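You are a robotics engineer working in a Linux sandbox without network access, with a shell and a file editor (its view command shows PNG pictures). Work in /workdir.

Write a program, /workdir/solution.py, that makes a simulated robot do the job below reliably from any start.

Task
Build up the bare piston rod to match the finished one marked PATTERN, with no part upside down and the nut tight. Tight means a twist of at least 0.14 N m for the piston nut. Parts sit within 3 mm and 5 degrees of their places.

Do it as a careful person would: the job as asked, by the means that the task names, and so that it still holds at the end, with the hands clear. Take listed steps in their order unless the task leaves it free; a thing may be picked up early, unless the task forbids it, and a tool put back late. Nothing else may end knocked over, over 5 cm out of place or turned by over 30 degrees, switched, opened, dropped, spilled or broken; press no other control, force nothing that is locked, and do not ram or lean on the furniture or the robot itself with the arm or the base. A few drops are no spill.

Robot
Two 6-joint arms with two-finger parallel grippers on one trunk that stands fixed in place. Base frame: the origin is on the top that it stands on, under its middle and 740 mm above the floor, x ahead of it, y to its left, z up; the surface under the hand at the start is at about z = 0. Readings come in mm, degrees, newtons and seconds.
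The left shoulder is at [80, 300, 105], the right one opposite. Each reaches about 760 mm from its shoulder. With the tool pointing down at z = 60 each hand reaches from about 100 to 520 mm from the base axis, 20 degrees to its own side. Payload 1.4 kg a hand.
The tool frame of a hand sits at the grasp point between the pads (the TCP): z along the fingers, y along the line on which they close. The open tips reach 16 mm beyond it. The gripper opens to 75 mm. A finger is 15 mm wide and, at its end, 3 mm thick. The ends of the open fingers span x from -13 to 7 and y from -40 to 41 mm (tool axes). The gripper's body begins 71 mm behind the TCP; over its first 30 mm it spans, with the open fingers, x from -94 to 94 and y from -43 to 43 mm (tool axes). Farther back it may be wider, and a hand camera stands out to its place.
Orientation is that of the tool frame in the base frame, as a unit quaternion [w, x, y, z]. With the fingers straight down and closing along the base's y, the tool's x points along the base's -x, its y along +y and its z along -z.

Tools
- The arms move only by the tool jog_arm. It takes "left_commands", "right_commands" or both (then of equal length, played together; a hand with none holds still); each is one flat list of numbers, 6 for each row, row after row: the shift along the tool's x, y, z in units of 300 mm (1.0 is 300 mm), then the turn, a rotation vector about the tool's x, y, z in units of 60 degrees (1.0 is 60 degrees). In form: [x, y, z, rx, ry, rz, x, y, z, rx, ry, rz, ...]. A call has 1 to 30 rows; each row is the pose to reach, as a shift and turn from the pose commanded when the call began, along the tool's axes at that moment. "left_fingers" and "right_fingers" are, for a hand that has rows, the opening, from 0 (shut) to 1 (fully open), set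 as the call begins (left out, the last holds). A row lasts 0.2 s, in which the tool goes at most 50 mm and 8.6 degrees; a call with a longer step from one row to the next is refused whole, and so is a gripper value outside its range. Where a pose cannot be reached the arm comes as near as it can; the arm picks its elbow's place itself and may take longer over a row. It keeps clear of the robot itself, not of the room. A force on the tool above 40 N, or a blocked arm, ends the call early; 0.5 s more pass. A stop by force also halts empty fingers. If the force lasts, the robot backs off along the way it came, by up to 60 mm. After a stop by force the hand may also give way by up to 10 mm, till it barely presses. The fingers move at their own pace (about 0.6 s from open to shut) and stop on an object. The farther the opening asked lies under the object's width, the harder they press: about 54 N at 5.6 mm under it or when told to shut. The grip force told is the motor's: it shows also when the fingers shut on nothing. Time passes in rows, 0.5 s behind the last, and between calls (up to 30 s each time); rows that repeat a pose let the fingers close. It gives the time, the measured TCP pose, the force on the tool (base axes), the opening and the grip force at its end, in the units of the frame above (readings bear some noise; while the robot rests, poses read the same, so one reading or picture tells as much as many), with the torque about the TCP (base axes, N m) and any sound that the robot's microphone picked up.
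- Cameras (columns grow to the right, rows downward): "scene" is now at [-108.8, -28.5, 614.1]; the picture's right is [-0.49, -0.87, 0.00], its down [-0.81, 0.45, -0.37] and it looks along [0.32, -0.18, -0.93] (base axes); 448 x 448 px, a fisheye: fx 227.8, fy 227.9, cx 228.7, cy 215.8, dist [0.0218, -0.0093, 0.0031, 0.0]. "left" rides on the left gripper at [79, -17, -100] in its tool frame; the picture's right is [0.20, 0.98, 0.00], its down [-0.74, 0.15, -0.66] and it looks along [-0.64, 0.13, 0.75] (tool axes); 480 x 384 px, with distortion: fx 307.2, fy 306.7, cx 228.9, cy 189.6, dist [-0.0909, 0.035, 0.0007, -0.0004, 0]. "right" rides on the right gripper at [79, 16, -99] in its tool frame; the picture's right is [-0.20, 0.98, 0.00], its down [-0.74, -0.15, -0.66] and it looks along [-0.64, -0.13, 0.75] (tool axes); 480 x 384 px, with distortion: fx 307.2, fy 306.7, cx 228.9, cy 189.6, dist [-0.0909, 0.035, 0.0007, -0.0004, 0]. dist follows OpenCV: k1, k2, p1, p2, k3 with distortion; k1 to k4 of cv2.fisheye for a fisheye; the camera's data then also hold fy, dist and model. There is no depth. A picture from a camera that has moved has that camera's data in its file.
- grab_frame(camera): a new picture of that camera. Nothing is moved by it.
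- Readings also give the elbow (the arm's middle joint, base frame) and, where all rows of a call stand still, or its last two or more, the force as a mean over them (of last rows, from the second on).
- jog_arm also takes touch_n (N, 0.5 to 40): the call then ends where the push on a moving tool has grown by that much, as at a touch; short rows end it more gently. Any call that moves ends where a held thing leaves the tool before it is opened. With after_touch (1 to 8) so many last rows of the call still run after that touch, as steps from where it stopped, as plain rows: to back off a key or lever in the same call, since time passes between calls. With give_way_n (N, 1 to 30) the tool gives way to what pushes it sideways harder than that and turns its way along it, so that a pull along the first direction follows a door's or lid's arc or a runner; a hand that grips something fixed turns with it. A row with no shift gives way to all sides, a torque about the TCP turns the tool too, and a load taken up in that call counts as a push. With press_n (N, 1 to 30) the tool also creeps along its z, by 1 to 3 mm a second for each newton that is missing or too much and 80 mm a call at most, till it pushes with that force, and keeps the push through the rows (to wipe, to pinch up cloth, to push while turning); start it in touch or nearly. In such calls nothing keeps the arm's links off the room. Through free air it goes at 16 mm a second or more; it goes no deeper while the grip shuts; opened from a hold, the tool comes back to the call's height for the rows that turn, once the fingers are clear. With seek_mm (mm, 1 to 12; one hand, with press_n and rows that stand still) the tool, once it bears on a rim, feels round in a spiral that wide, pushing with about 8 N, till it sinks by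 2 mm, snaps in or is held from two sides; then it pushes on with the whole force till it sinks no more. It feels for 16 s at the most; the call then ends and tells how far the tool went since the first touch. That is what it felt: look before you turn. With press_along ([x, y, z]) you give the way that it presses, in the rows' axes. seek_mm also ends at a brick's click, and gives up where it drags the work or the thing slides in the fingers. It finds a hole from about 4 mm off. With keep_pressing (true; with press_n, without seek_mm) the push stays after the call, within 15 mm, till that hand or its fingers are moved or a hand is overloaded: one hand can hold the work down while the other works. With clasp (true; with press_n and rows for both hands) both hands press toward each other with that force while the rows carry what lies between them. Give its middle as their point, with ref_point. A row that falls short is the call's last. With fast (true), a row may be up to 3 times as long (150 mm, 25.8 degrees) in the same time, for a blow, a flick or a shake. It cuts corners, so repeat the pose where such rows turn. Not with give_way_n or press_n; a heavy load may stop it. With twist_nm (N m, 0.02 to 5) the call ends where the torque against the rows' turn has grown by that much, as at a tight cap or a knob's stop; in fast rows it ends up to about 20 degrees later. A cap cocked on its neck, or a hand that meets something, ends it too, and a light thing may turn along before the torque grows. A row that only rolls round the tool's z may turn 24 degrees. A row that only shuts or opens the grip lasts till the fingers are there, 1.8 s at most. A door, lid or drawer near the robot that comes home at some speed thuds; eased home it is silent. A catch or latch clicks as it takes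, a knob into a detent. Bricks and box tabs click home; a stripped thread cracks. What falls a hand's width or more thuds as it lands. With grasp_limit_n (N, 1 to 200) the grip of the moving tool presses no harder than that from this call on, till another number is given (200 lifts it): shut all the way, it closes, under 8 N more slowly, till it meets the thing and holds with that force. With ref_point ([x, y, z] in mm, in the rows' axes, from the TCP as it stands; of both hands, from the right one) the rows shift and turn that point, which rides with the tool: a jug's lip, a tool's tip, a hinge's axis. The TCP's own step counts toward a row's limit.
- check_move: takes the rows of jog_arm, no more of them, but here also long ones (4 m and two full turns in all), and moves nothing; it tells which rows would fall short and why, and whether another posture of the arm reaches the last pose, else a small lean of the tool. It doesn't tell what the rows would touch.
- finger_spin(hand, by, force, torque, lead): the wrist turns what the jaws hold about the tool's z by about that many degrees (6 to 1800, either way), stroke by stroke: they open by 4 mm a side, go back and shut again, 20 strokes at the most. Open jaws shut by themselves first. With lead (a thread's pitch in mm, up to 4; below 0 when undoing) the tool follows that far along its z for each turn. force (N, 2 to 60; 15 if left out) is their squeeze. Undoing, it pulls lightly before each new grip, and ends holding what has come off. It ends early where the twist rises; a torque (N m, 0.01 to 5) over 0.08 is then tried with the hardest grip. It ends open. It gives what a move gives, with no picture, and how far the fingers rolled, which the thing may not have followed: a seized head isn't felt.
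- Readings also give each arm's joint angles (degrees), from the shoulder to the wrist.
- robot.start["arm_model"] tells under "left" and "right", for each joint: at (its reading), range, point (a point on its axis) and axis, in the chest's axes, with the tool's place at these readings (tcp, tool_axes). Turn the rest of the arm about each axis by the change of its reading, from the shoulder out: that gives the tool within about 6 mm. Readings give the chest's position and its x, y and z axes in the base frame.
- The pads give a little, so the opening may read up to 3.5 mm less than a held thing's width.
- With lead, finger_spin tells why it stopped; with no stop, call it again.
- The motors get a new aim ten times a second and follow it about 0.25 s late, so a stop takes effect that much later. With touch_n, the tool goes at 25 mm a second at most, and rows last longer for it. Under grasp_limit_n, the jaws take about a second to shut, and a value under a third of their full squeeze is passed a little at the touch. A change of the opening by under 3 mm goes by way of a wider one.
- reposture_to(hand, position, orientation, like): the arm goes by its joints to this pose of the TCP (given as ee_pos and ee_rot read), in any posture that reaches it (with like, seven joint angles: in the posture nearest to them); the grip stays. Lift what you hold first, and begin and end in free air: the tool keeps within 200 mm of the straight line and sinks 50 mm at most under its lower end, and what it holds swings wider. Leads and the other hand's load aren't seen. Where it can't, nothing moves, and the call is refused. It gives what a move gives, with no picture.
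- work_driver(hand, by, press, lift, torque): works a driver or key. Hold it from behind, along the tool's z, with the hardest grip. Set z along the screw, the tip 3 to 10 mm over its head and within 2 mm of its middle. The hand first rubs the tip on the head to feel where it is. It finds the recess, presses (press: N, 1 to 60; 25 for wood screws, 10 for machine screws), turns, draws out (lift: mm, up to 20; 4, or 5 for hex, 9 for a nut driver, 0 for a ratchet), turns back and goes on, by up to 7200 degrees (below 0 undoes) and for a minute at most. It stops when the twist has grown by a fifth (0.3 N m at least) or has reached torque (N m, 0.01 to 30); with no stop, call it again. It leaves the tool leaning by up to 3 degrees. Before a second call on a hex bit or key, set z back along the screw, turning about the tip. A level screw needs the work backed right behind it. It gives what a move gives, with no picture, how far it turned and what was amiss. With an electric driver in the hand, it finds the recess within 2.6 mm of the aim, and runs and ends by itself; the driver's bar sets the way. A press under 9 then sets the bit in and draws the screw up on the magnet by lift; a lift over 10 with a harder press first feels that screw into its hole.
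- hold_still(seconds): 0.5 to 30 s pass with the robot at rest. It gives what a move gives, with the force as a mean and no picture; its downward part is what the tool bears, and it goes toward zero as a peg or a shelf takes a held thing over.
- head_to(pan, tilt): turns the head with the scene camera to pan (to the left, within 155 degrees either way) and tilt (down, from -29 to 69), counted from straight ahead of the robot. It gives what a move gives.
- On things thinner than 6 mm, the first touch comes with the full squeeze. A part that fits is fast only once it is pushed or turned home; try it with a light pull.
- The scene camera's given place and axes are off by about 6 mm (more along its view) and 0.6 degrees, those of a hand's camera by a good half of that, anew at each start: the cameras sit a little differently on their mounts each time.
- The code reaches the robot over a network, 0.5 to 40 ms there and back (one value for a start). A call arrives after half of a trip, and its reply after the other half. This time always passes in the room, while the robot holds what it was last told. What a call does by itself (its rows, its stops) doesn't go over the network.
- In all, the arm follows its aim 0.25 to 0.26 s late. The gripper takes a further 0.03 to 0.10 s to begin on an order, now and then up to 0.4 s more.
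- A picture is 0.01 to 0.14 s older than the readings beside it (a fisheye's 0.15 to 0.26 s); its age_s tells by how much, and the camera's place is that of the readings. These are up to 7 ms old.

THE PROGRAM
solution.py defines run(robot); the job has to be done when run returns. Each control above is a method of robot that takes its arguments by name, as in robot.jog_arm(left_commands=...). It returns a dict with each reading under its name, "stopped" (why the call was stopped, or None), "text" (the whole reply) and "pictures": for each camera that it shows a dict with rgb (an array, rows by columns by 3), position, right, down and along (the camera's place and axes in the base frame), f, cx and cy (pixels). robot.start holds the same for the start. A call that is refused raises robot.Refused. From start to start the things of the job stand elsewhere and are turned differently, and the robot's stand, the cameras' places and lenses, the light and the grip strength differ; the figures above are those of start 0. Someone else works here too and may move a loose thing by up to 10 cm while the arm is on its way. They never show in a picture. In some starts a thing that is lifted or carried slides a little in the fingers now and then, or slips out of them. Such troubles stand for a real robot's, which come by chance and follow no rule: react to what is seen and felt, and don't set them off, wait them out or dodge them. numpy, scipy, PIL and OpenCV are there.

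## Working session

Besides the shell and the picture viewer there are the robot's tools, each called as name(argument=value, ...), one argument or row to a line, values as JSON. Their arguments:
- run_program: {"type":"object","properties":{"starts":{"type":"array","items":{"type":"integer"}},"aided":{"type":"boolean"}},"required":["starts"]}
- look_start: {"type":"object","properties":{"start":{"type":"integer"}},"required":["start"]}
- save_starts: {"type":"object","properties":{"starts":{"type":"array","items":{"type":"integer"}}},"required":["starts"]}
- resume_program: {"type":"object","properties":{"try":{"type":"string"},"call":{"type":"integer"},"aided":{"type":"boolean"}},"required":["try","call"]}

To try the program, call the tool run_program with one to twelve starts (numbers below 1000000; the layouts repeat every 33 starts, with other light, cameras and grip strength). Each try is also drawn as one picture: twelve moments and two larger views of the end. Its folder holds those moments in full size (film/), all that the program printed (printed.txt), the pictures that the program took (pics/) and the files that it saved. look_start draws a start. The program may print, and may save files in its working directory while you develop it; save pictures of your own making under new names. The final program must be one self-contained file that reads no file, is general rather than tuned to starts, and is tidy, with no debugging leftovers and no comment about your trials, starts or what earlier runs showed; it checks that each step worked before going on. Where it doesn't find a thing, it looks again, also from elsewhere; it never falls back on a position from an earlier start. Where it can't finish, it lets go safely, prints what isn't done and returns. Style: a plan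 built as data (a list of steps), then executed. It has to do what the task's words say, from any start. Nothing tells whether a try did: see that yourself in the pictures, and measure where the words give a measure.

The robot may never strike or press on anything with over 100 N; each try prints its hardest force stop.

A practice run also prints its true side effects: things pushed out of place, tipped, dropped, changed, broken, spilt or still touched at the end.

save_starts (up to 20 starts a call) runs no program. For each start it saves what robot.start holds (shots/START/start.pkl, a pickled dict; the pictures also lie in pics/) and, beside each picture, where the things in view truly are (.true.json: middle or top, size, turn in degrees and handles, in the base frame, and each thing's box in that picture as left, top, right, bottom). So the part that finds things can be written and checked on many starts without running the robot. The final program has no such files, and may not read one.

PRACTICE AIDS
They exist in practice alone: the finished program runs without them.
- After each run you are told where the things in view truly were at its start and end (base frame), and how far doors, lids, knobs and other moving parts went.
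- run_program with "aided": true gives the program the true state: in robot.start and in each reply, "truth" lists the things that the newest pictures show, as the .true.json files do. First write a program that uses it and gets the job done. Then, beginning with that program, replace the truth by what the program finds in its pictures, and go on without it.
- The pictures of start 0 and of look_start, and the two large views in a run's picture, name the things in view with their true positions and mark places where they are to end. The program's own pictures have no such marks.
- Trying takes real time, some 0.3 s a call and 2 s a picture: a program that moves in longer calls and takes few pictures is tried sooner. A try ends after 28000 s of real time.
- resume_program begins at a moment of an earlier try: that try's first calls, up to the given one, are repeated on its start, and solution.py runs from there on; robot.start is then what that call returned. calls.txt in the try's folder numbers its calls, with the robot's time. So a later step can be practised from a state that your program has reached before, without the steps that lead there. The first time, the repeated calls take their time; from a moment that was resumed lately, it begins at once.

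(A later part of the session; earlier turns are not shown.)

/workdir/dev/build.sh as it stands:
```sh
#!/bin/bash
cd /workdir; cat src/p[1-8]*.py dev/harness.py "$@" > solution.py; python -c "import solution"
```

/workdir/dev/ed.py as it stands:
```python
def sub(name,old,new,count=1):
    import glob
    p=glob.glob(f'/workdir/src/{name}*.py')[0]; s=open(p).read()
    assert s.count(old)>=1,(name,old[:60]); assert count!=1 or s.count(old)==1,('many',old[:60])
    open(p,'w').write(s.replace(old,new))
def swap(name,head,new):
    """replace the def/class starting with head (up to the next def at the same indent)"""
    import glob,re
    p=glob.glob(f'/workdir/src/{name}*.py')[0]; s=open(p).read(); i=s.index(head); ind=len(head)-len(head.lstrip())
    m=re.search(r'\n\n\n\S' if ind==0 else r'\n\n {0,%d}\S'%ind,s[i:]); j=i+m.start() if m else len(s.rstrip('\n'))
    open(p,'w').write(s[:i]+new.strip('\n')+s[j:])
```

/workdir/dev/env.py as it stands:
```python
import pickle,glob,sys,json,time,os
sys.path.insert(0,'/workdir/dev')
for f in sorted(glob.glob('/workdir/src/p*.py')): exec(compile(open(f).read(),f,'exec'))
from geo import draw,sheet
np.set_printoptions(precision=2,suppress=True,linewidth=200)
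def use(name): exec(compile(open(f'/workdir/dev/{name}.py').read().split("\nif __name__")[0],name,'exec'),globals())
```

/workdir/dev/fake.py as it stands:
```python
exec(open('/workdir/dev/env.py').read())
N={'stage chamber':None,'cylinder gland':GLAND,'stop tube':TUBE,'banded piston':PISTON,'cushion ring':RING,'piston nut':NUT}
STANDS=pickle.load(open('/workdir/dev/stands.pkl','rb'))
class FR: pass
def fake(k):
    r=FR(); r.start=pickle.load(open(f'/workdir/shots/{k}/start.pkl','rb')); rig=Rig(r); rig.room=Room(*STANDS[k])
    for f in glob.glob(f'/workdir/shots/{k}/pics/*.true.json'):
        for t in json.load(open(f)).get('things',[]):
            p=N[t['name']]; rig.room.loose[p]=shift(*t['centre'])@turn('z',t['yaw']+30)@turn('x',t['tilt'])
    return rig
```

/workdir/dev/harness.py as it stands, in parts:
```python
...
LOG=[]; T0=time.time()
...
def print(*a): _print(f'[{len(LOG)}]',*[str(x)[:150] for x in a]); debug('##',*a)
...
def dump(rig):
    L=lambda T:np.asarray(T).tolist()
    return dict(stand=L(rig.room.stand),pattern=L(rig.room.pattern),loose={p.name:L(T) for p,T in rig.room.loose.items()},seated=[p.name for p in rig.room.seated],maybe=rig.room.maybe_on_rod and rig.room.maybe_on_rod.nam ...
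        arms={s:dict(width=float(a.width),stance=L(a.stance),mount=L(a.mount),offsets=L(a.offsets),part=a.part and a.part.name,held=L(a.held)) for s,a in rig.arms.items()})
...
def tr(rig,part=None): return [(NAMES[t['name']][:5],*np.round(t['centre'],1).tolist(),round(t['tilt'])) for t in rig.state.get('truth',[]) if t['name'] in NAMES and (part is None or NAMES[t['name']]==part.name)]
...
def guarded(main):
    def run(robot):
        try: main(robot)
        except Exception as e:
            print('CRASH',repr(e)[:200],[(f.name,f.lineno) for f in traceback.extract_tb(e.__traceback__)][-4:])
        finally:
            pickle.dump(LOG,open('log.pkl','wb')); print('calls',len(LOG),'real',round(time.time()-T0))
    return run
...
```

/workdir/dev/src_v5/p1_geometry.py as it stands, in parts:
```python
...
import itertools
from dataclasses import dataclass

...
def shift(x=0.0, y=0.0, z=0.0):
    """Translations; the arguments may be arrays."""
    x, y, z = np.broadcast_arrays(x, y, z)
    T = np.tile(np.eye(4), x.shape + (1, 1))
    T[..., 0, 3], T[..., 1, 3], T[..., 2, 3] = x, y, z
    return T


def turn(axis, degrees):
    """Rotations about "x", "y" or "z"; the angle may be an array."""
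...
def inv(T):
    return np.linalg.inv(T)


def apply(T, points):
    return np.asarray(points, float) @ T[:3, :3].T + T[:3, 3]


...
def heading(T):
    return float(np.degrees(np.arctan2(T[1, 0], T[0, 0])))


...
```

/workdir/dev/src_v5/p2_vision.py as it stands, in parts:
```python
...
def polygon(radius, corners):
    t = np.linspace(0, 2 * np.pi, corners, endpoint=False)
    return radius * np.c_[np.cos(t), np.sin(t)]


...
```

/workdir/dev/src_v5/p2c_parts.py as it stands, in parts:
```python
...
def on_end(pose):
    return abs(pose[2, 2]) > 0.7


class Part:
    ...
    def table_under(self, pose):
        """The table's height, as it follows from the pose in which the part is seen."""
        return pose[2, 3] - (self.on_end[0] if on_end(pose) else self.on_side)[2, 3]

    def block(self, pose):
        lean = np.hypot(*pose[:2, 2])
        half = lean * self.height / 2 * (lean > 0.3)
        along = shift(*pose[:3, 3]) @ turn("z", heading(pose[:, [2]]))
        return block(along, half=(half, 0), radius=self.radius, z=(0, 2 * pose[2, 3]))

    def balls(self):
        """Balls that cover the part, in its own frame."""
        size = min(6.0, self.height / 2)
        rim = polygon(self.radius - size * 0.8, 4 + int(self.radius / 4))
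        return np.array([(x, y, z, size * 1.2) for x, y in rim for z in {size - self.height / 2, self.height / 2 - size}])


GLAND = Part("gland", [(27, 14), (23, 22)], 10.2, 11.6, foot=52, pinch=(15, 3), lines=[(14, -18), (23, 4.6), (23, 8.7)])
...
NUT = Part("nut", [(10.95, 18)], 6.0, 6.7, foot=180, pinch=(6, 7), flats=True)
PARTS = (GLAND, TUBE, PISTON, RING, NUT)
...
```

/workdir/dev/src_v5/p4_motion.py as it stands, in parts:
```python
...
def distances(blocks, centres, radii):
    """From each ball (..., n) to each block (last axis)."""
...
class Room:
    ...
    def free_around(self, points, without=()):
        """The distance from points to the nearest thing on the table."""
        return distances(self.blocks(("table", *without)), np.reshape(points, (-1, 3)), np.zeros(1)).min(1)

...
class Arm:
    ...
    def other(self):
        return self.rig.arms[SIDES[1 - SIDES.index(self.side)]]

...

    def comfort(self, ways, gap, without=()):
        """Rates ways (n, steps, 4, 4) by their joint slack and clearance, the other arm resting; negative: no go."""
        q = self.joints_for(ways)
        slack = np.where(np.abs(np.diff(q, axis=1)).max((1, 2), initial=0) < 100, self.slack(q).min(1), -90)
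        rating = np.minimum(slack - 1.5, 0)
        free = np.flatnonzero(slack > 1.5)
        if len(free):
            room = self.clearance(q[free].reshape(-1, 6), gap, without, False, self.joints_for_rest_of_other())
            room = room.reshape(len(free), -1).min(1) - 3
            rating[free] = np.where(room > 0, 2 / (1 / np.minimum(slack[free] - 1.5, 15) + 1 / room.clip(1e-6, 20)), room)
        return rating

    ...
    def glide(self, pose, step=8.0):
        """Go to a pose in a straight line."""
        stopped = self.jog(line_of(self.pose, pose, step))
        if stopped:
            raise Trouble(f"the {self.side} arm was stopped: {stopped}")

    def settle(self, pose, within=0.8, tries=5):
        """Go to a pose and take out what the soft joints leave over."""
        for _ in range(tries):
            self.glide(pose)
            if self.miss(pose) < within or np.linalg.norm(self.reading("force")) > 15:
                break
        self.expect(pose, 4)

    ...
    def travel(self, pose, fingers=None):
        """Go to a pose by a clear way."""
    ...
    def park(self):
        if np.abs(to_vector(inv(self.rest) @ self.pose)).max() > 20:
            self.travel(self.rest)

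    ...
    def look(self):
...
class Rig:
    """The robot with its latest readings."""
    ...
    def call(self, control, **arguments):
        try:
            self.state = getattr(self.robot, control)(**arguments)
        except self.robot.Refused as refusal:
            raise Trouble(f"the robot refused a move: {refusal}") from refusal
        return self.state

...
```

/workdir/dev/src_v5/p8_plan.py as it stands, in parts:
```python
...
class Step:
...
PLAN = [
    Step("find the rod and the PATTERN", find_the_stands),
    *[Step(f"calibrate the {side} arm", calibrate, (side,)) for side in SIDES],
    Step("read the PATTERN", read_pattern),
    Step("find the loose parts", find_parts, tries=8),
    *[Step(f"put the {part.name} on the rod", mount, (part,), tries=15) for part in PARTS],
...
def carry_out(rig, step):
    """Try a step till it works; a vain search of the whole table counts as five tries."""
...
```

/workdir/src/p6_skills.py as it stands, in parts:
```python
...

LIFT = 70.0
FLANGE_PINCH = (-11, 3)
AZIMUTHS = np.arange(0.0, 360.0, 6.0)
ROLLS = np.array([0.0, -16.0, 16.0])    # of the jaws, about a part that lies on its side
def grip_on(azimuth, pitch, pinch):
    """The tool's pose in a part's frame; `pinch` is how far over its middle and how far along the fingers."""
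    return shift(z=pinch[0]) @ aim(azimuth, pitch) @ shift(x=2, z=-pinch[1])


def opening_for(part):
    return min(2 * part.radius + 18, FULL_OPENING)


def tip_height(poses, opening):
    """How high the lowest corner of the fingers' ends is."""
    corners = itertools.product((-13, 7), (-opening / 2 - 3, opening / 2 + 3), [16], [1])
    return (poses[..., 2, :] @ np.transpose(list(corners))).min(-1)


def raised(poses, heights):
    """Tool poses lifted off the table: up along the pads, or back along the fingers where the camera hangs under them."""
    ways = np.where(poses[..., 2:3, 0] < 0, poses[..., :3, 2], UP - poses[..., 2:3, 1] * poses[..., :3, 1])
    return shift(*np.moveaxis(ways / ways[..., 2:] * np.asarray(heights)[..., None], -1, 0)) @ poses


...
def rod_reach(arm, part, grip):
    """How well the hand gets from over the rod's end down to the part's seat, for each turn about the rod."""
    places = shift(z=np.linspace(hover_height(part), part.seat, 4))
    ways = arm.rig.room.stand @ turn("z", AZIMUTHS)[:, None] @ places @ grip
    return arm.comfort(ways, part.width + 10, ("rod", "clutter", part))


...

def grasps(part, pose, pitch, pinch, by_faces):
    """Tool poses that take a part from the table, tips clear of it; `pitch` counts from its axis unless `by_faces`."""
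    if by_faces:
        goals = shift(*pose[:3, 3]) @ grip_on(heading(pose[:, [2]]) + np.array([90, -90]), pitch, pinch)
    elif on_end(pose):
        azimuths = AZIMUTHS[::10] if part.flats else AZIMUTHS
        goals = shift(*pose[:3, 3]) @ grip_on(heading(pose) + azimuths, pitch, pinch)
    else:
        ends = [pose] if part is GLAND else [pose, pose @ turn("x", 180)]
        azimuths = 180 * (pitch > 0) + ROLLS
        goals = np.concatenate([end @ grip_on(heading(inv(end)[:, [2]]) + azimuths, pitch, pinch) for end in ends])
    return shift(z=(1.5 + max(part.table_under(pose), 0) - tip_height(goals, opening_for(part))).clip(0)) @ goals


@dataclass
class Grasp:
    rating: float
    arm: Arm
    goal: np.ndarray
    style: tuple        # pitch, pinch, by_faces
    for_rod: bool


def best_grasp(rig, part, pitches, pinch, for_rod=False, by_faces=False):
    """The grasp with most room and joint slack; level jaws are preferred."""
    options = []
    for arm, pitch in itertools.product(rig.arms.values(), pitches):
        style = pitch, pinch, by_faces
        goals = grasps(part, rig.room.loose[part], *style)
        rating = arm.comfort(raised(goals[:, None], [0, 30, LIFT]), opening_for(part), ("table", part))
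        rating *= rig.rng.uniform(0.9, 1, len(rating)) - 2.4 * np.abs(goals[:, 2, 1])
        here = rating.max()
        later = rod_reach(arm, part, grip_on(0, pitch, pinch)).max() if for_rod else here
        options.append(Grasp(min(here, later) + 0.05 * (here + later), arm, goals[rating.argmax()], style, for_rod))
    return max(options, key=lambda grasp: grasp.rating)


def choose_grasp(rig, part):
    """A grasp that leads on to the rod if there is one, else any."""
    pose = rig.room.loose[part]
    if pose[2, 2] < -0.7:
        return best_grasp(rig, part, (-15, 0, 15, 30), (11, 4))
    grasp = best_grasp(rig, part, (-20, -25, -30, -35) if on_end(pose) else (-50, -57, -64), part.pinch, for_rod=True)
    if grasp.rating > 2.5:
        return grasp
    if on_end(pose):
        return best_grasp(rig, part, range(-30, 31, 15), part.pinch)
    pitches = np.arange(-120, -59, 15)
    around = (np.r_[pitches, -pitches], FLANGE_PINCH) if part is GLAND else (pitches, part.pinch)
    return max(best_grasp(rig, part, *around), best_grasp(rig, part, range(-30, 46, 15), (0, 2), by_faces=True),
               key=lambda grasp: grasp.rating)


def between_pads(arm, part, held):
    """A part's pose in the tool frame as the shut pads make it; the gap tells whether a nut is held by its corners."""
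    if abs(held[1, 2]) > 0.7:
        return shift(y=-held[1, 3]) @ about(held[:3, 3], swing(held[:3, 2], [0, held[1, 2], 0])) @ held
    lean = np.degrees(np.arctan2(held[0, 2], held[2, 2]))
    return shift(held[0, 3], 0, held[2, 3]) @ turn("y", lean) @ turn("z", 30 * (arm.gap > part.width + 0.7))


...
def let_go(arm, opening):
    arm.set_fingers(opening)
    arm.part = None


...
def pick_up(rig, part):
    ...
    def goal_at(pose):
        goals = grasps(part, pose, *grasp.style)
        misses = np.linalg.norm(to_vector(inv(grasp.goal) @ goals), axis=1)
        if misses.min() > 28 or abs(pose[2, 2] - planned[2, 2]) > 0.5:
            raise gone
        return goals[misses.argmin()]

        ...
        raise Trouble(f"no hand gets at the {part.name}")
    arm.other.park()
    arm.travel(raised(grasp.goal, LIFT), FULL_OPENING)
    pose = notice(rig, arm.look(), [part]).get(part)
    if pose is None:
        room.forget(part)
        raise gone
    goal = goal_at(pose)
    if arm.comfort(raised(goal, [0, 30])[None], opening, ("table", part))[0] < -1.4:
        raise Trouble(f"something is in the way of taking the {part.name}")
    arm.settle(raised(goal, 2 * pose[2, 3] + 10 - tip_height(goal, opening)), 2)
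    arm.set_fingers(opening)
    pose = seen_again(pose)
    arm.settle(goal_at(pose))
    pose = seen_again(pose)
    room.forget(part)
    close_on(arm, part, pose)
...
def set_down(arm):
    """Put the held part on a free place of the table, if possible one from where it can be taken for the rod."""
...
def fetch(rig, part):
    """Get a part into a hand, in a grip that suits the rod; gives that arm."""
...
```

View /workdir/dev/m.png

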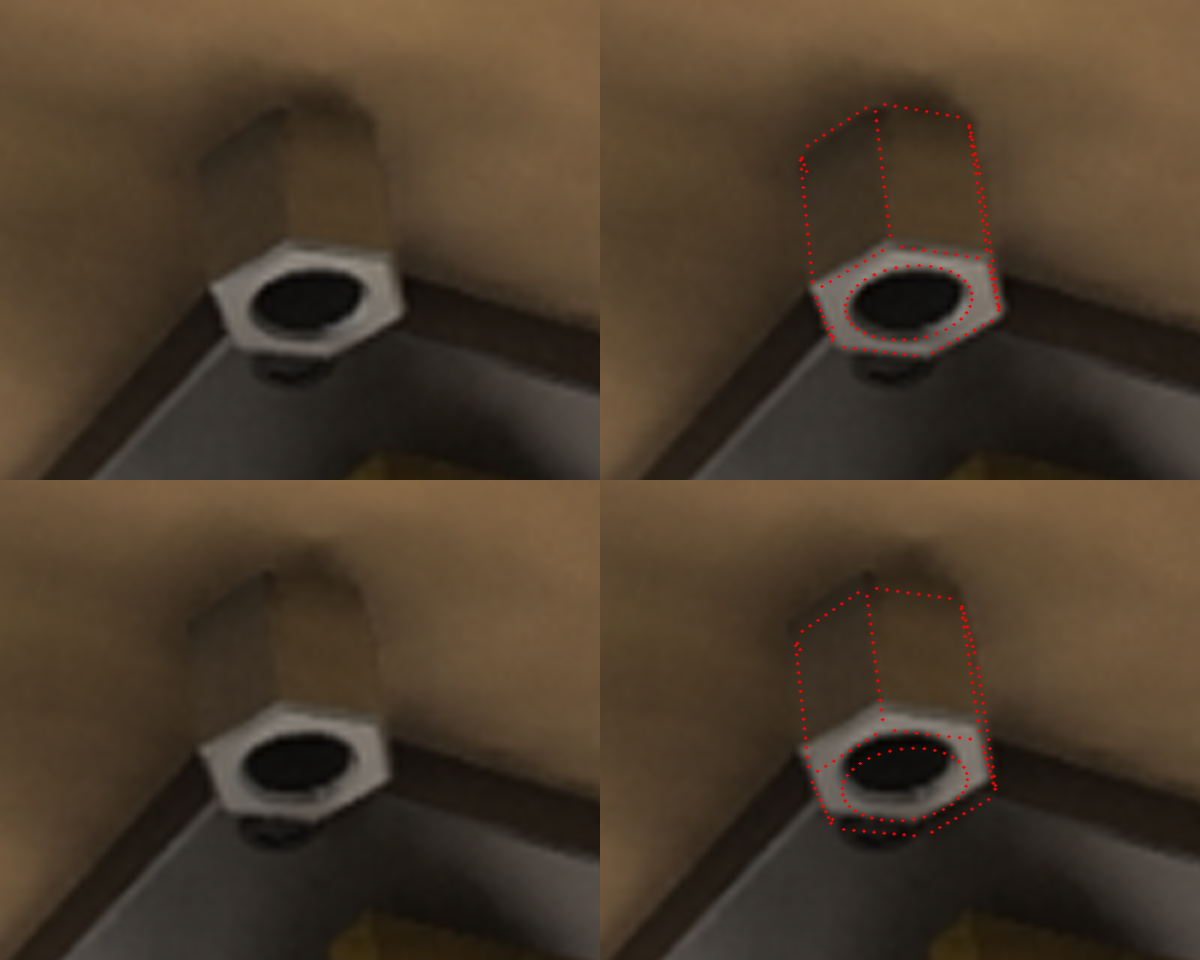

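```bash
cd /workdir; cp -r src dev/src_v6; python - <<'E'
import sys; sys.path.insert(0,'dev')
from ed import *
sub('p4','def comfort(self, ways, gap, without=()):','def comfort(self, ways, gap, without=(), margin=3.0):')
sub('p4','room = room.reshape(len(free), -1).min(1) - 3','room = room.reshape(len(free), -1).min(1) - margin')
swap('p6','def grasps(','''
@dataclass
class Style:
    """A way to take a part from the table."""
    pitch: float                # from the part's axis; from upright where the jaws close on its faces
    pinch: tuple
    by_faces: bool = False
    tips: float = 1.5           # their least height over the table
    margin: float = 3.0         # the least room around the hand

    def goals(self, part, pose):
        """The tool poses that take a part in this way."""
        if self.by_faces or on_end(pose):
            turns = [90, -90] if self.by_faces else AZIMUTHS[::10] if part.flats and self.margin > 1 else AZIMUTHS
            azimuths = heading(pose[:, [2]] if self.by_faces else pose) + np.array(turns)
            goals = shift(*pose[:3, 3]) @ grip_on(azimuths, self.pitch, self.pinch)
        else:
            ends = [pose] if part is GLAND else [pose, pose @ turn("x", 180)]
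            rolls = 180 * (self.pitch > 0) + ROLLS
            goals = np.concatenate([end @ grip_on(heading(inv(end)[:, [2]]) + rolls, self.pitch, self.pinch) for end in ends])
        return shift(z=(self.tips + max(part.table_under(pose), 0) - tip_height(goals, opening_for(part))).clip(0)) @ goals
''')
sub('p6','    style: tuple        # pitch, pinch, by_faces\n','    style: Style\n')
swap('p6','def best_grasp(','''
def best_grasp(rig, part, styles, for_rod=False):
    """The grasp with most room and joint slack; level jaws are preferred."""
    options = []
    for arm, style in itertools.product(rig.arms.values(), styles):
        goals = style.goals(part, rig.room.loose[part])
        rating = arm.comfort(raised(goals[:, None], [0, 30, LIFT]), opening_for(part), ("table", part), style.margin)
        rating *= rig.rng.uniform(0.9, 1, len(rating)) - 2.4 * np.abs(goals[:, 2, 1])
        here = rating.max()
        later = rod_reach(arm, part, grip_on(0, style.pitch, style.pinch)).max() if for_rod else here
        options.append(Grasp(min(here, later) + 0.05 * (here + later), arm, goals[rating.argmax()], style, for_rod))
    return max(options, key=lambda grasp: grasp.rating)
''')
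swap('p6','def choose_grasp(','''
def choose_grasp(rig, part):
    """A grasp that leads on to the rod if there is one, else any that has room, else one for a cramped place."""
    pose = rig.room.loose[part]
    if pose[2, 2] < -0.7:
        styles = [Style(pitch, (11, 4)) for pitch in (-15, 0, 15, 30)]
    else:
        pitches = (-20, -25, -30, -35) if on_end(pose) else (-50, -57, -64)
        grasp = best_grasp(rig, part, [Style(pitch, part.pinch) for pitch in pitches], for_rod=True)
        if grasp.rating > 2.5:
            return grasp
        if on_end(pose):
            styles = [Style(pitch, part.pinch) for pitch in range(-45, TOP[part.flats], 15)]
        else:
            pitches = np.arange(-120, -59, 15)
            pitches, pinch = (np.r_[pitches, -pitches], FLANGE_PINCH) if part is GLAND else (pitches, part.pinch)
            styles = [Style(pitch, pinch) for pitch in pitches] + [Style(pitch, (0, 2), True) for pitch in range(-30, 46, 15)]
    grasp = best_grasp(rig, part, styles)
    if grasp.rating > 1:
        return grasp
    over_plate = [replace(style, tips=12) for style in styles if pose[2, 3] > 7.5 and (style.by_faces or on_end(pose))]
    return best_grasp(rig, part, [replace(style, margin=0.5) for style in styles + over_plate])
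''')
sub('p6','goals = grasps(part, pose, *grasp.style)','goals = grasp.style.goals(part, pose)')
sub('p6','opening, ("table", part))[0] < -1.4','opening, ("table", part), grasp.style.margin)[0] < -1.4')
sub('p6','LIFT = 70.0\n','LIFT = 70.0\nTOP = {False: 31, True: 1}\n')
E
grep -n "dataclass" src/p1*; sed -i 's/^from dataclasses import dataclass$/from dataclasses import dataclass, replace/' src/p1*; sed -n 1,101p src/p1*
cat > dev/t69.py <<'E'
exec(open('/workdir/dev/fake.py').read())
def debug(*a): pass
from multiprocessing import Pool
def cases(k,n,where):
    rng=np.random.default_rng(k); rig=fake(k)
    starts=dict(rig.room.loose); rod=rig.room.stand[:3,3]
    for i,part in enumerate(PARTS):
        rig.room.seated=list(PARTS[:i]); rig.room.loose={p:T for p,T in starts.items() if p in PARTS[i+1:]}
        got=0
        if where=='parts' and not rig.room.loose: continue
        while got<n:
            rig.room.loose.pop(part,None)
            c={'stand':rod,'post':np.r_[40,0,0],'base':np.r_[110,rng.choice([-250,250]),0],'parts':rod if not rig.room.loose else list(rig.room.loose.values())[rng.integers(len(rig.room.loose))][:3,3]*[1,1,0]}[where]
            p=c+rng.uniform(-110,110,3)*[1,1,0]
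            if p[0]<20: continue
            lying=rng.random()<(.35 if where in('stand','parts') else .7); yaw=rng.uniform(0,360)
            T=shift(*p)@turn('z',yaw)@(part.on_side if lying else part.on_end[rng.integers(len(part.on_end))])
            b=part.balls(); fr=(rig.room.free_around(apply(T,b[:,:3]))-b[:,3]/1.2).min()
            if not 0<fr<12: continue
            got+=1; rig.room.loose[part]=T
            yield rig,part,T,lying,fr
def one(a):
    k,where=a; out=[]
    for rig,part,T,lying,fr in cases(k,4 if where=='stand' else 2,where):
        g=choose_grasp(rig,part)
        out.append((k,part.name,lying,T,round(fr),g.rating,g.style.pitch,g.style.tips,g.style.margin,g.style.by_faces,g.for_rod))
    return out
if __name__=='__main__':
  for where in sys.argv[1:]:
    with Pool() as P: R=sum(P.map(one,[(k,where) for k in range(33)]),[])
    pickle.dump(R,open(f'/workdir/dev/t69{where}.pkl','wb')); print('==',where)
    for p in PARTS:
        for l in (True,False):
            r=[x for x in R if x[1]==p.name and x[2]==l]
            print(p.name,'lying' if l else 'on end',len(r),'no grasp',sum(x[5]<=0 for x in r),'cramped',sum(x[8]<1 and x[5]>0 for x in r),'high',sum(x[7]>2 and x[5]>0 for x in r), 'pitches',sorted({int(x[6]) for x in r if x[5]>0 and not x[10]}))
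E
time OMP_NUM_THREADS=1 python dev/t69.py stand post base parts
```

```text
8:from dataclasses import dataclass
"""Build up the bare piston rod to match the one marked PATTERN.

Lengths are in mm and angles in degrees. A pose is a 4 x 4 matrix in the base
frame. The arms' readings are some degrees off, so each arm is first calibrated
on the rod's stand, and all poses here are true ones unless they are named read.
"""
import itertools
from dataclasses import dataclass, replace

import cv2
import numpy as np
from scipy.optimize import least_squares
from scipy.sparse.csgraph import dijkstra
from scipy.spatial import ConvexHull
from scipy.spatial.transform import Rotation

UP = np.array([0.0, 0.0, 1.0])
SIDES = ("left", "right")


class Trouble(Exception):
    """A step did not work out; it may be tried again."""


class NoWay(Trouble):
    """No clear way leads to a pose; nothing has moved."""


class Lost(Trouble):
    """A part was not found anywhere on the table."""


# ------------------------------------------------------------------ geometry

def unit(v):
    v = np.asarray(v, float)
    return v / np.maximum(np.linalg.norm(v, axis=-1, keepdims=True), 1e-12)


def angle(a, b):
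    return float(np.degrees(np.arccos(np.clip(unit(a) @ unit(b), -1, 1))))


def shift(x=0.0, y=0.0, z=0.0):
    """Translations; the arguments may be arrays."""
    x, y, z = np.broadcast_arrays(x, y, z)
    T = np.tile(np.eye(4), x.shape + (1, 1))
    T[..., 0, 3], T[..., 1, 3], T[..., 2, 3] = x, y, z
    return T


def turn(axis, degrees):
    """Rotations about "x", "y" or "z"; the angle may be an array."""
    a = np.radians(np.asarray(degrees, float))
    i, j = {"x": (1, 2), "y": (2, 0), "z": (0, 1)}[axis]
    T = np.tile(np.eye(4), a.shape + (1, 1))
    T[..., i, i] = T[..., j, j] = np.cos(a)
    T[..., j, i], T[..., i, j] = np.sin(a), -np.sin(a)
    return T


def inv(T):
    return np.linalg.inv(T)


def apply(T, points):
    return np.asarray(points, float) @ T[:3, :3].T + T[:3, 3]


def to_pose(x):
    """The pose of a shift and a rotation vector."""
    T = shift(*x[:3])
    T[:3, :3] = Rotation.from_rotvec(x[3:6], degrees=True).as_matrix()
    return T


def to_vector(T):
    return np.concatenate([T[..., :3, 3], Rotation.from_matrix(T[..., :3, :3]).as_rotvec(degrees=True)], -1)


def swing(a, b):
    """The least rotation that takes direction a to direction b."""
    return to_pose(np.r_[0, 0, 0, unit(np.cross(a, b) + 1e-9 * np.cross(a, [0.6, 0.8, 0])) * angle(a, b)])


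def heading(T):
    return float(np.degrees(np.arctan2(T[1, 0], T[0, 0])))


def aim(azimuth, pitch):
    """A hand that closes level and points `pitch` ahead of straight down, its camera underneath."""
    return turn("z", azimuth) @ turn("y", 180.0 - np.asarray(pitch))


def line_of(a, b, step=8.0):
    """Poses on the straight way from a to b, without a."""
    x = to_vector(inv(a) @ b)
    n = max(1, int(np.ceil(max(np.linalg.norm(x[:3]), 2 * np.linalg.norm(x[3:])) / step)))
    return np.array([a @ to_pose(x * (k + 1) / n) for k in range(n)])


== stand
gland lying 50 no grasp 0 cramped 1 high 1 pitches [-120, -105, -90, -75, -15, 0, 15, 30, 45, 105, 120]
gland on end 82 no grasp 0 cramped 0 high 0 pitches [-15, 0, 15, 30]
stop tube lying 48 no grasp 1 cramped 0 high 0 pitches [-120, -90, -75, -15, 0, 30, 45]
stop tube on end 84 no grasp 0 cramped 1 high 1 pitches [-30, -15, 0, 15, 30]
piston lying 43 no grasp 0 cramped 1 high 0 pitches [-90, -75, -60, 15, 45]
piston on end 89 no grasp 0 cramped 2 high 1 pitches [-30, 0, 15, 30]
cushion ring lying 49 no grasp 4 cramped 9 high 6 pitches [-120, -105, -90, -75, -30, -15, 0, 15, 45]
cushion ring on end 83 no grasp 2 cramped 4 high 0 pitches [-30, 0, 30]
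nut lying 49 no grasp 2 cramped 1 high 0 pitches [-120, -105, -60, -15, 0, 30]
nut on end 83 no grasp 0 cramped 48 high 48 pitches [-45, -30, -15, 0]
== post
gland lying 47 no grasp 16 cramped 3 high 1 pitches [-120, -105, -90, -30, -15, 0, 45]
gland on end 19 no grasp 0 cramped 1 high 1 pitches [-45, -15, 0]
stop tube lying 45 no grasp 20 cramped 8 high 3 pitches [-120, -105, -90, -75, -30, 45]
stop tube on end 21 no grasp 1 cramped 8 high 8 pitches [-45, -15]
piston lying 48 no grasp 15 cramped 10 high 3 pitches [-120, -105, -90, -30, -15, 0, 45]
piston on end 18 no grasp 0 cramped 3 high 3 pitches [-45, -30, -15, 0]
cushion ring lying 45 no grasp 33 cramped 9 high 3 pitches [-120, -75, -30, 45]
cushion ring on end 21 no grasp 2 cramped 6 high 0 pitches [-45, -15, 0, 15]
nut lying 52 no grasp 34 cramped 10 high 4 pitches [-120, -105, -30, 45]
nut on end 14 no grasp 0 cramped 12 high 12 pitches [-45, -15]
== base
gland lying 49 no grasp 15 cramped 7 high 0 pitches [-120, -105, -90, -30, -15, 0, 30, 45, 75, 90, 120]
gland on end 17 no grasp 1 cramped 0 high 0 pitches [-15, 0]
stop tube lying 47 no grasp 26 cramped 4 high 1 pitches [-120, -30, -15, 0, 30, 45]
stop tube on end 19 no grasp 2 cramped 5 high 2 pitches [-30, -15, 0]
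piston lying 47 no grasp 33 cramped 3 high 0 pitches [-120, -30, 0, 45]
piston on end 19 no grasp 1 cramped 3 high 0 pitches [-30, -15]
cushion ring lying 47 no grasp 37 cramped 2 high 0 pitches [-60, -15, 0, 15, 45]
cushion ring on end 19 no grasp 2 cramped 4 high 0 pitches [-45, -30, -15, 30]
nut lying 49 no grasp 31 cramped 11 high 6 pitches [-90, -60, -15, 0, 45]
nut on end 17 no grasp 5 cramped 8 high 4 pitches [-45, -30, -15]
== parts
gland lying 26 no grasp 0 cramped 0 high 0 pitches [-90, -60, -30, 0, 15, 30, 45, 90, 105, 120]
gland on end 30 no grasp 0 cramped 0 high 0 pitches [-15, 0, 15, 30]
stop tube lying 28 no grasp 0 cramped 2 high 1 pitches [-120, -90, -30, -15, 0, 15, 30]
stop tube on end 28 no grasp 0 cramped 2 high 2 pitches [-45, -30, 0, 15, 30]
piston lying 21 no grasp 0 cramped 0 high 0 pitches [-15, 0, 30]
piston on end 35 no grasp 1 cramped 0 high 0 pitches [-30, 0, 15, 30]
cushion ring lying 15 no grasp 1 cramped 0 high 0 pitches [-105, -90, 15, 30]
cushion ring on end 29 no grasp 0 cramped 2 high 0 pitches [-45, 0, 15, 30]
nut lying 0 no grasp 0 cramped 0 high 0 pitches []
nut on end 0 no grasp 0 cramped 0 high 0 pitches []
real	0m54.180s
user	1m32.998s
sys	0m4.088s
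```

```bash
cd /workdir; cat > dev/t70.py <<'E'
exec(open('/workdir/dev/fake.py').read())
def debug(*a): pass
from multiprocessing import Pool
def one(k):
    rng=np.random.default_rng(k); rig=fake(k); out=[]
    starts=dict(rig.room.loose); rod=rig.room.stand[:3,3]
    for i,part in enumerate(PARTS):
        if part not in starts: continue
        rig.room.seated=list(PARTS[:i]); rig.room.loose={p:T for p,T in starts.items() if p in PARTS[i:]}
        g=choose_grasp(rig,part)
        if not g.for_rod: print(k,part.name,starts[part][:2,3],round(g.rating,1),g.style)
        if part is NUT:
          for _ in range(30):
            p=starts[part][:3,3]+np.r_[polygon(rng.uniform(0,100),36)[rng.integers(36)],-9]
            rig.room.loose.pop(part,None)
            if rig.room.free_around(p+[0,0,5])[0]<part.radius: continue
            rig.room.loose[part]=shift(*p)@turn('z',rng.uniform(0,360))@part.on_end[0]
            g=choose_grasp(rig,part); g2=best_grasp(rig,part,[Style(15,part.pinch),Style(30,part.pinch)])
            out.append((k,p[:2].round(),g.rating,g.for_rod,g.style.margin,g2.rating))
    return out
if __name__=='__main__':
    with Pool() as P: R=sum(P.map(one,range(33)),[])
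    print(len(R),'not for rod',sum(not r[3] for r in R),'cramped',sum(r[4]<1 for r in R)); 
    for r in R:
        if r[2]<=0: print(r)
E
time OMP_NUM_THREADS=1 python dev/t70.py
```

```text
1 gland [379. 230.] 18.8 Style(pitch=30, pinch=(11, 4), by_faces=False, tips=1.5, margin=3.0)
2 gland [418. 134.] 18.8 Style(pitch=15, pinch=(11, 4), by_faces=False, tips=1.5, margin=3.0)
3 gland [297. 217.] 18.9 Style(pitch=-15, pinch=(11, 4), by_faces=False, tips=1.5, margin=3.0)
4 gland [340. 164.] 18.9 Style(pitch=-15, pinch=(11, 4), by_faces=False, tips=1.5, margin=3.0)
10 gland [208. 236.] 18.8 Style(pitch=30, pinch=(11, 4), by_faces=False, tips=1.5, margin=3.0)
11 gland [410. 114.] 18.8 Style(pitch=30, pinch=(11, 4), by_faces=False, tips=1.5, margin=3.0)
12 gland [297. 157.] 18.8 Style(pitch=0, pinch=(11, 4), by_faces=False, tips=1.5, margin=3.0)
13 gland [406.  90.] 18.8 Style(pitch=30, pinch=(11, 4), by_faces=False, tips=1.5, margin=3.0)
14 gland [136.  84.] 18.8 Style(pitch=15, pinch=(11, 4), by_faces=False, tips=1.5, margin=3.0)
25 gland [149.  82.] 18.8 Style(pitch=15, pinch=(11, 4), by_faces=False, tips=1.5, margin=3.0)
26 gland [221. 173.] 18.8 Style(pitch=15, pinch=(11, 4), by_faces=False, tips=1.5, margin=3.0)
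27 gland [283.  23.] 18.8 Style(pitch=15, pinch=(11, 4), by_faces=False, tips=1.5, margin=3.0)
28 gland [423. 203.] 18.8 Style(pitch=30, pinch=(11, 4), by_faces=False, tips=1.5, margin=3.0)
29 gland [290. 208.] 18.8 Style(pitch=0, pinch=(11, 4), by_faces=False, tips=1.5, margin=3.0)
5 gland [225. 100.] 18.8 Style(pitch=0, pinch=(11, 4), by_faces=False, tips=1.5, margin=3.0)
7 gland [273. 181.] 18.8 Style(pitch=0, pinch=(11, 4), by_faces=False, tips=1.5, margin=3.0)
7 nut [419. -63.] 13.3 Style(pitch=-15, pinch=(6, 7), by_faces=False, tips=1.5, margin=3.0)
8 gland [233. 138.] 18.8 Style(pitch=0, pinch=(11, 4), by_faces=False, tips=1.5, margin=3.0)
9 gland [216. 184.] 18.8 Style(pitch=15, pinch=(11, 4), by_faces=False, tips=1.5, margin=3.0)
15 gland [250.  69.] 18.8 Style(pitch=0, pinch=(11, 4), by_faces=False, tips=1.5, margin=3.0)
18 gland [246.   2.] 18.8 Style(pitch=15, pinch=(11, 4), by_faces=False, tips=1.5, margin=3.0)
19 gland [291.  24.] 18.8 Style(pitch=15, pinch=(11, 4), by_faces=False, tips=1.5, margin=3.0)
20 gland [300.  69.] 18.8 Style(pitch=15, pinch=(11, 4), by_faces=False, tips=1.5, margin=3.0)
21 gland [142.   9.] 18.8 Style(pitch=-15, pinch=(11, 4), by_faces=False, tips=1.5, margin=3.0)
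21 nut [ 167. -106.] 17.7 Style(pitch=0, pinch=(6, 7), by_faces=False, tips=1.5, margin=3.0)
23 gland [121. 166.] 18.3 Style(pitch=30, pinch=(11, 4), by_faces=False, tips=1.5, margin=3.0)
24 gland [190. 172.] 18.8 Style(pitch=15, pinch=(11, 4), by_faces=False, tips=1.5, margin=3.0)
30 gland [ 96. 120.] 18.8 Style(pitch=-15, pinch=(11, 4), by_faces=False, tips=1.5, margin=3.0)
31 gland [169. 161.] 18.8 Style(pitch=30, pinch=(11, 4), by_faces=False, tips=1.5, margin=3.0)
32 gland [198.  20.] 18.8 Style(pitch=0, pinch=(11, 4), by_faces=False, tips=1.5, margin=3.0)
32 stop tube [ 127. -136.] 18.7 Style(pitch=0, pinch=(6.5, 2), by_faces=False, tips=1.5, margin=3.0)
638 not for rod 63 cramped 22
(24, array([-14.,  63.]), np.float64(-0.7039709722021286), False, 0.5, np.float64(-0.29636479630919577))
(30, array([61.,  1.]), np.float64(-0.03352862995473573), False, 0.5, np.float64(-0.6490845689079384))
real	0m14.777s
user	0m26.684s
sys	0m0.674s
```

```bash
cd /workdir; python - <<'E'
import sys; sys.path.insert(0,'dev')
from ed import *
sub('p6','LIFT = 70.0\nTOP = {False: 31, True: 1}\n','LIFT = 70.0\n')
swap('p6','def choose_grasp(','''
def styles_for(part, pose):
    """All ways to take a part that lies so. From low down the nut shows badly, as its flats mirror the table."""
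    if pose[2, 2] < -0.7:
        return [Style(pitch, (11, 4)) for pitch in (-15, 0, 15, 30)]
    if on_end(pose):
        return [Style(pitch, part.pinch) for pitch in range(-45, 1 if part is NUT else 31, 15)]
    pitches = np.arange(-120, -59, 15)
    pitches, pinch = (np.r_[pitches, -pitches], FLANGE_PINCH) if part is GLAND else (pitches, part.pinch)
    return [Style(pitch, pinch) for pitch in pitches] + [Style(pitch, (0, 2), by_faces=True) for pitch in range(-30, 46, 15)]


def choose_grasp(rig, part):
    """A grasp that leads on to the rod if there is one, else any that has room, else one for a cramped place."""
    pose = rig.room.loose[part]
    if pose[2, 2] > -0.7:
        pitches = (-20, -25, -30, -35) if on_end(pose) else (-50, -57, -64)
        grasp = best_grasp(rig, part, [Style(pitch, part.pinch) for pitch in pitches], for_rod=True)
        if grasp.rating > 2.5:
            return grasp
    styles = styles_for(part, pose)
    grasp = best_grasp(rig, part, styles)
    if grasp.rating > 1:
        return grasp
    over_plate = [replace(style, tips=12) for style in styles if pose[2, 3] > 7.5 and (style.by_faces or on_end(pose))]
    return best_grasp(rig, part, [replace(style, margin=0.5) for style in styles + over_plate])
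''')
E
cat > dev/sab4.py <<'E'
FORCE={}
_choose=choose_grasp
def choose_grasp(rig,part):
    if sys._getframe(1).f_code.co_name!='pick_up' or not FORCE.pop(part,0): return _choose(rig,part)
    pose=rig.room.loose[part]; styles=styles_for(part,pose); rng=np.random.default_rng(len(LOG))
    styles=[replace(s,tips=12 if pose[2,3]>7.5 else 1.5,margin=.5) for s in styles if s.by_faces or on_end(pose)]
    for i in rng.permutation(len(styles)):
        g=best_grasp(rig,part,[styles[i]])
        if g.rating>0.3: return g
    return _choose(rig,part)
def by_plate(rig,part,lying):
    arm=fetch(rig,part); n=20000; rng=np.random.default_rng(int(abs(rig.room.stand[0,3])*1000)+len(LOG))
    side=shift(z=np.hypot(part.radius,part.height/2)+1)@turn('y',rng.uniform(76,84,n)) if lying else part.on_end[0]
    places=rig.room.stand@shift(rng.uniform(-100,100,n),rng.uniform(-100,100,n))@turn('z',rng.uniform(0,360,n))@side
    gap=distances([block(rig.room.stand,half=(40,50),z=(0,60))],places[:,:3,3],np.zeros(1))[:,0]-(np.hypot(part.radius,part.height/2) if lying else part.radius)
    places=places[(gap>1.5)&(gap<5)][:1500]
    goals=places@inv(arm.held); goals=shift(z=(3-tip_height(goals,opening_for(part))).clip(0))@goals
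    rating=arm.comfort(shift(z=[0,30,LIFT])@goals[:,None],part.width+9,('table',),1.0)
    ok=(rating>.3)&(rig.room.free_around(places[:,:3,3])>part.radius)&(goals[:,2,2]<-.2)
    if not ok.any():
        debug('no place to lay'); set_down(arm); FORCE[part]=1; return
    k=np.flatnonzero(ok)[0]; place,goal=places[k],goals[k]
    arm.other.park(); arm.travel(shift(z=LIFT)@goal); arm.settle(shift(z=14)@goal,1.5); arm.glide(shift(z=1)@goal,3); let_go(arm,part.width+9); arm.glide(shift(z=LIFT)@goal)
    rig.call('hold_still',seconds=2); arm.look()
    rig.room.last_seen[part]=place[:3,3]+np.r_[rng.normal(size=2)*30,0]; FORCE[part]=rng.random()<.7
    debug('laid',part.name,lying,(inv(rig.room.stand)@place)[:3,3],tr(rig,part))
def run(robot):
    rig=Rig(robot)
    for step in PLAN[:5]: assert carry_out(rig,step)
    k=int(abs(rig.room.stand[1,3])*997)%3
    for i,part in enumerate(PARTS):
        if i in ((1,3,4),(2,4),(3,4))[k]: carry_out(rig,Step('lay',by_plate,(part,int(abs(rig.room.stand[0,3])*997+i)%4==0),3))
        else: FORCE[part]=1
        if not carry_out(rig,PLAN[5+i]): return
    print('mounted all')
run=guarded(run)
E
dev/build.sh dev/sab4.py
```

```text
(no output)
```

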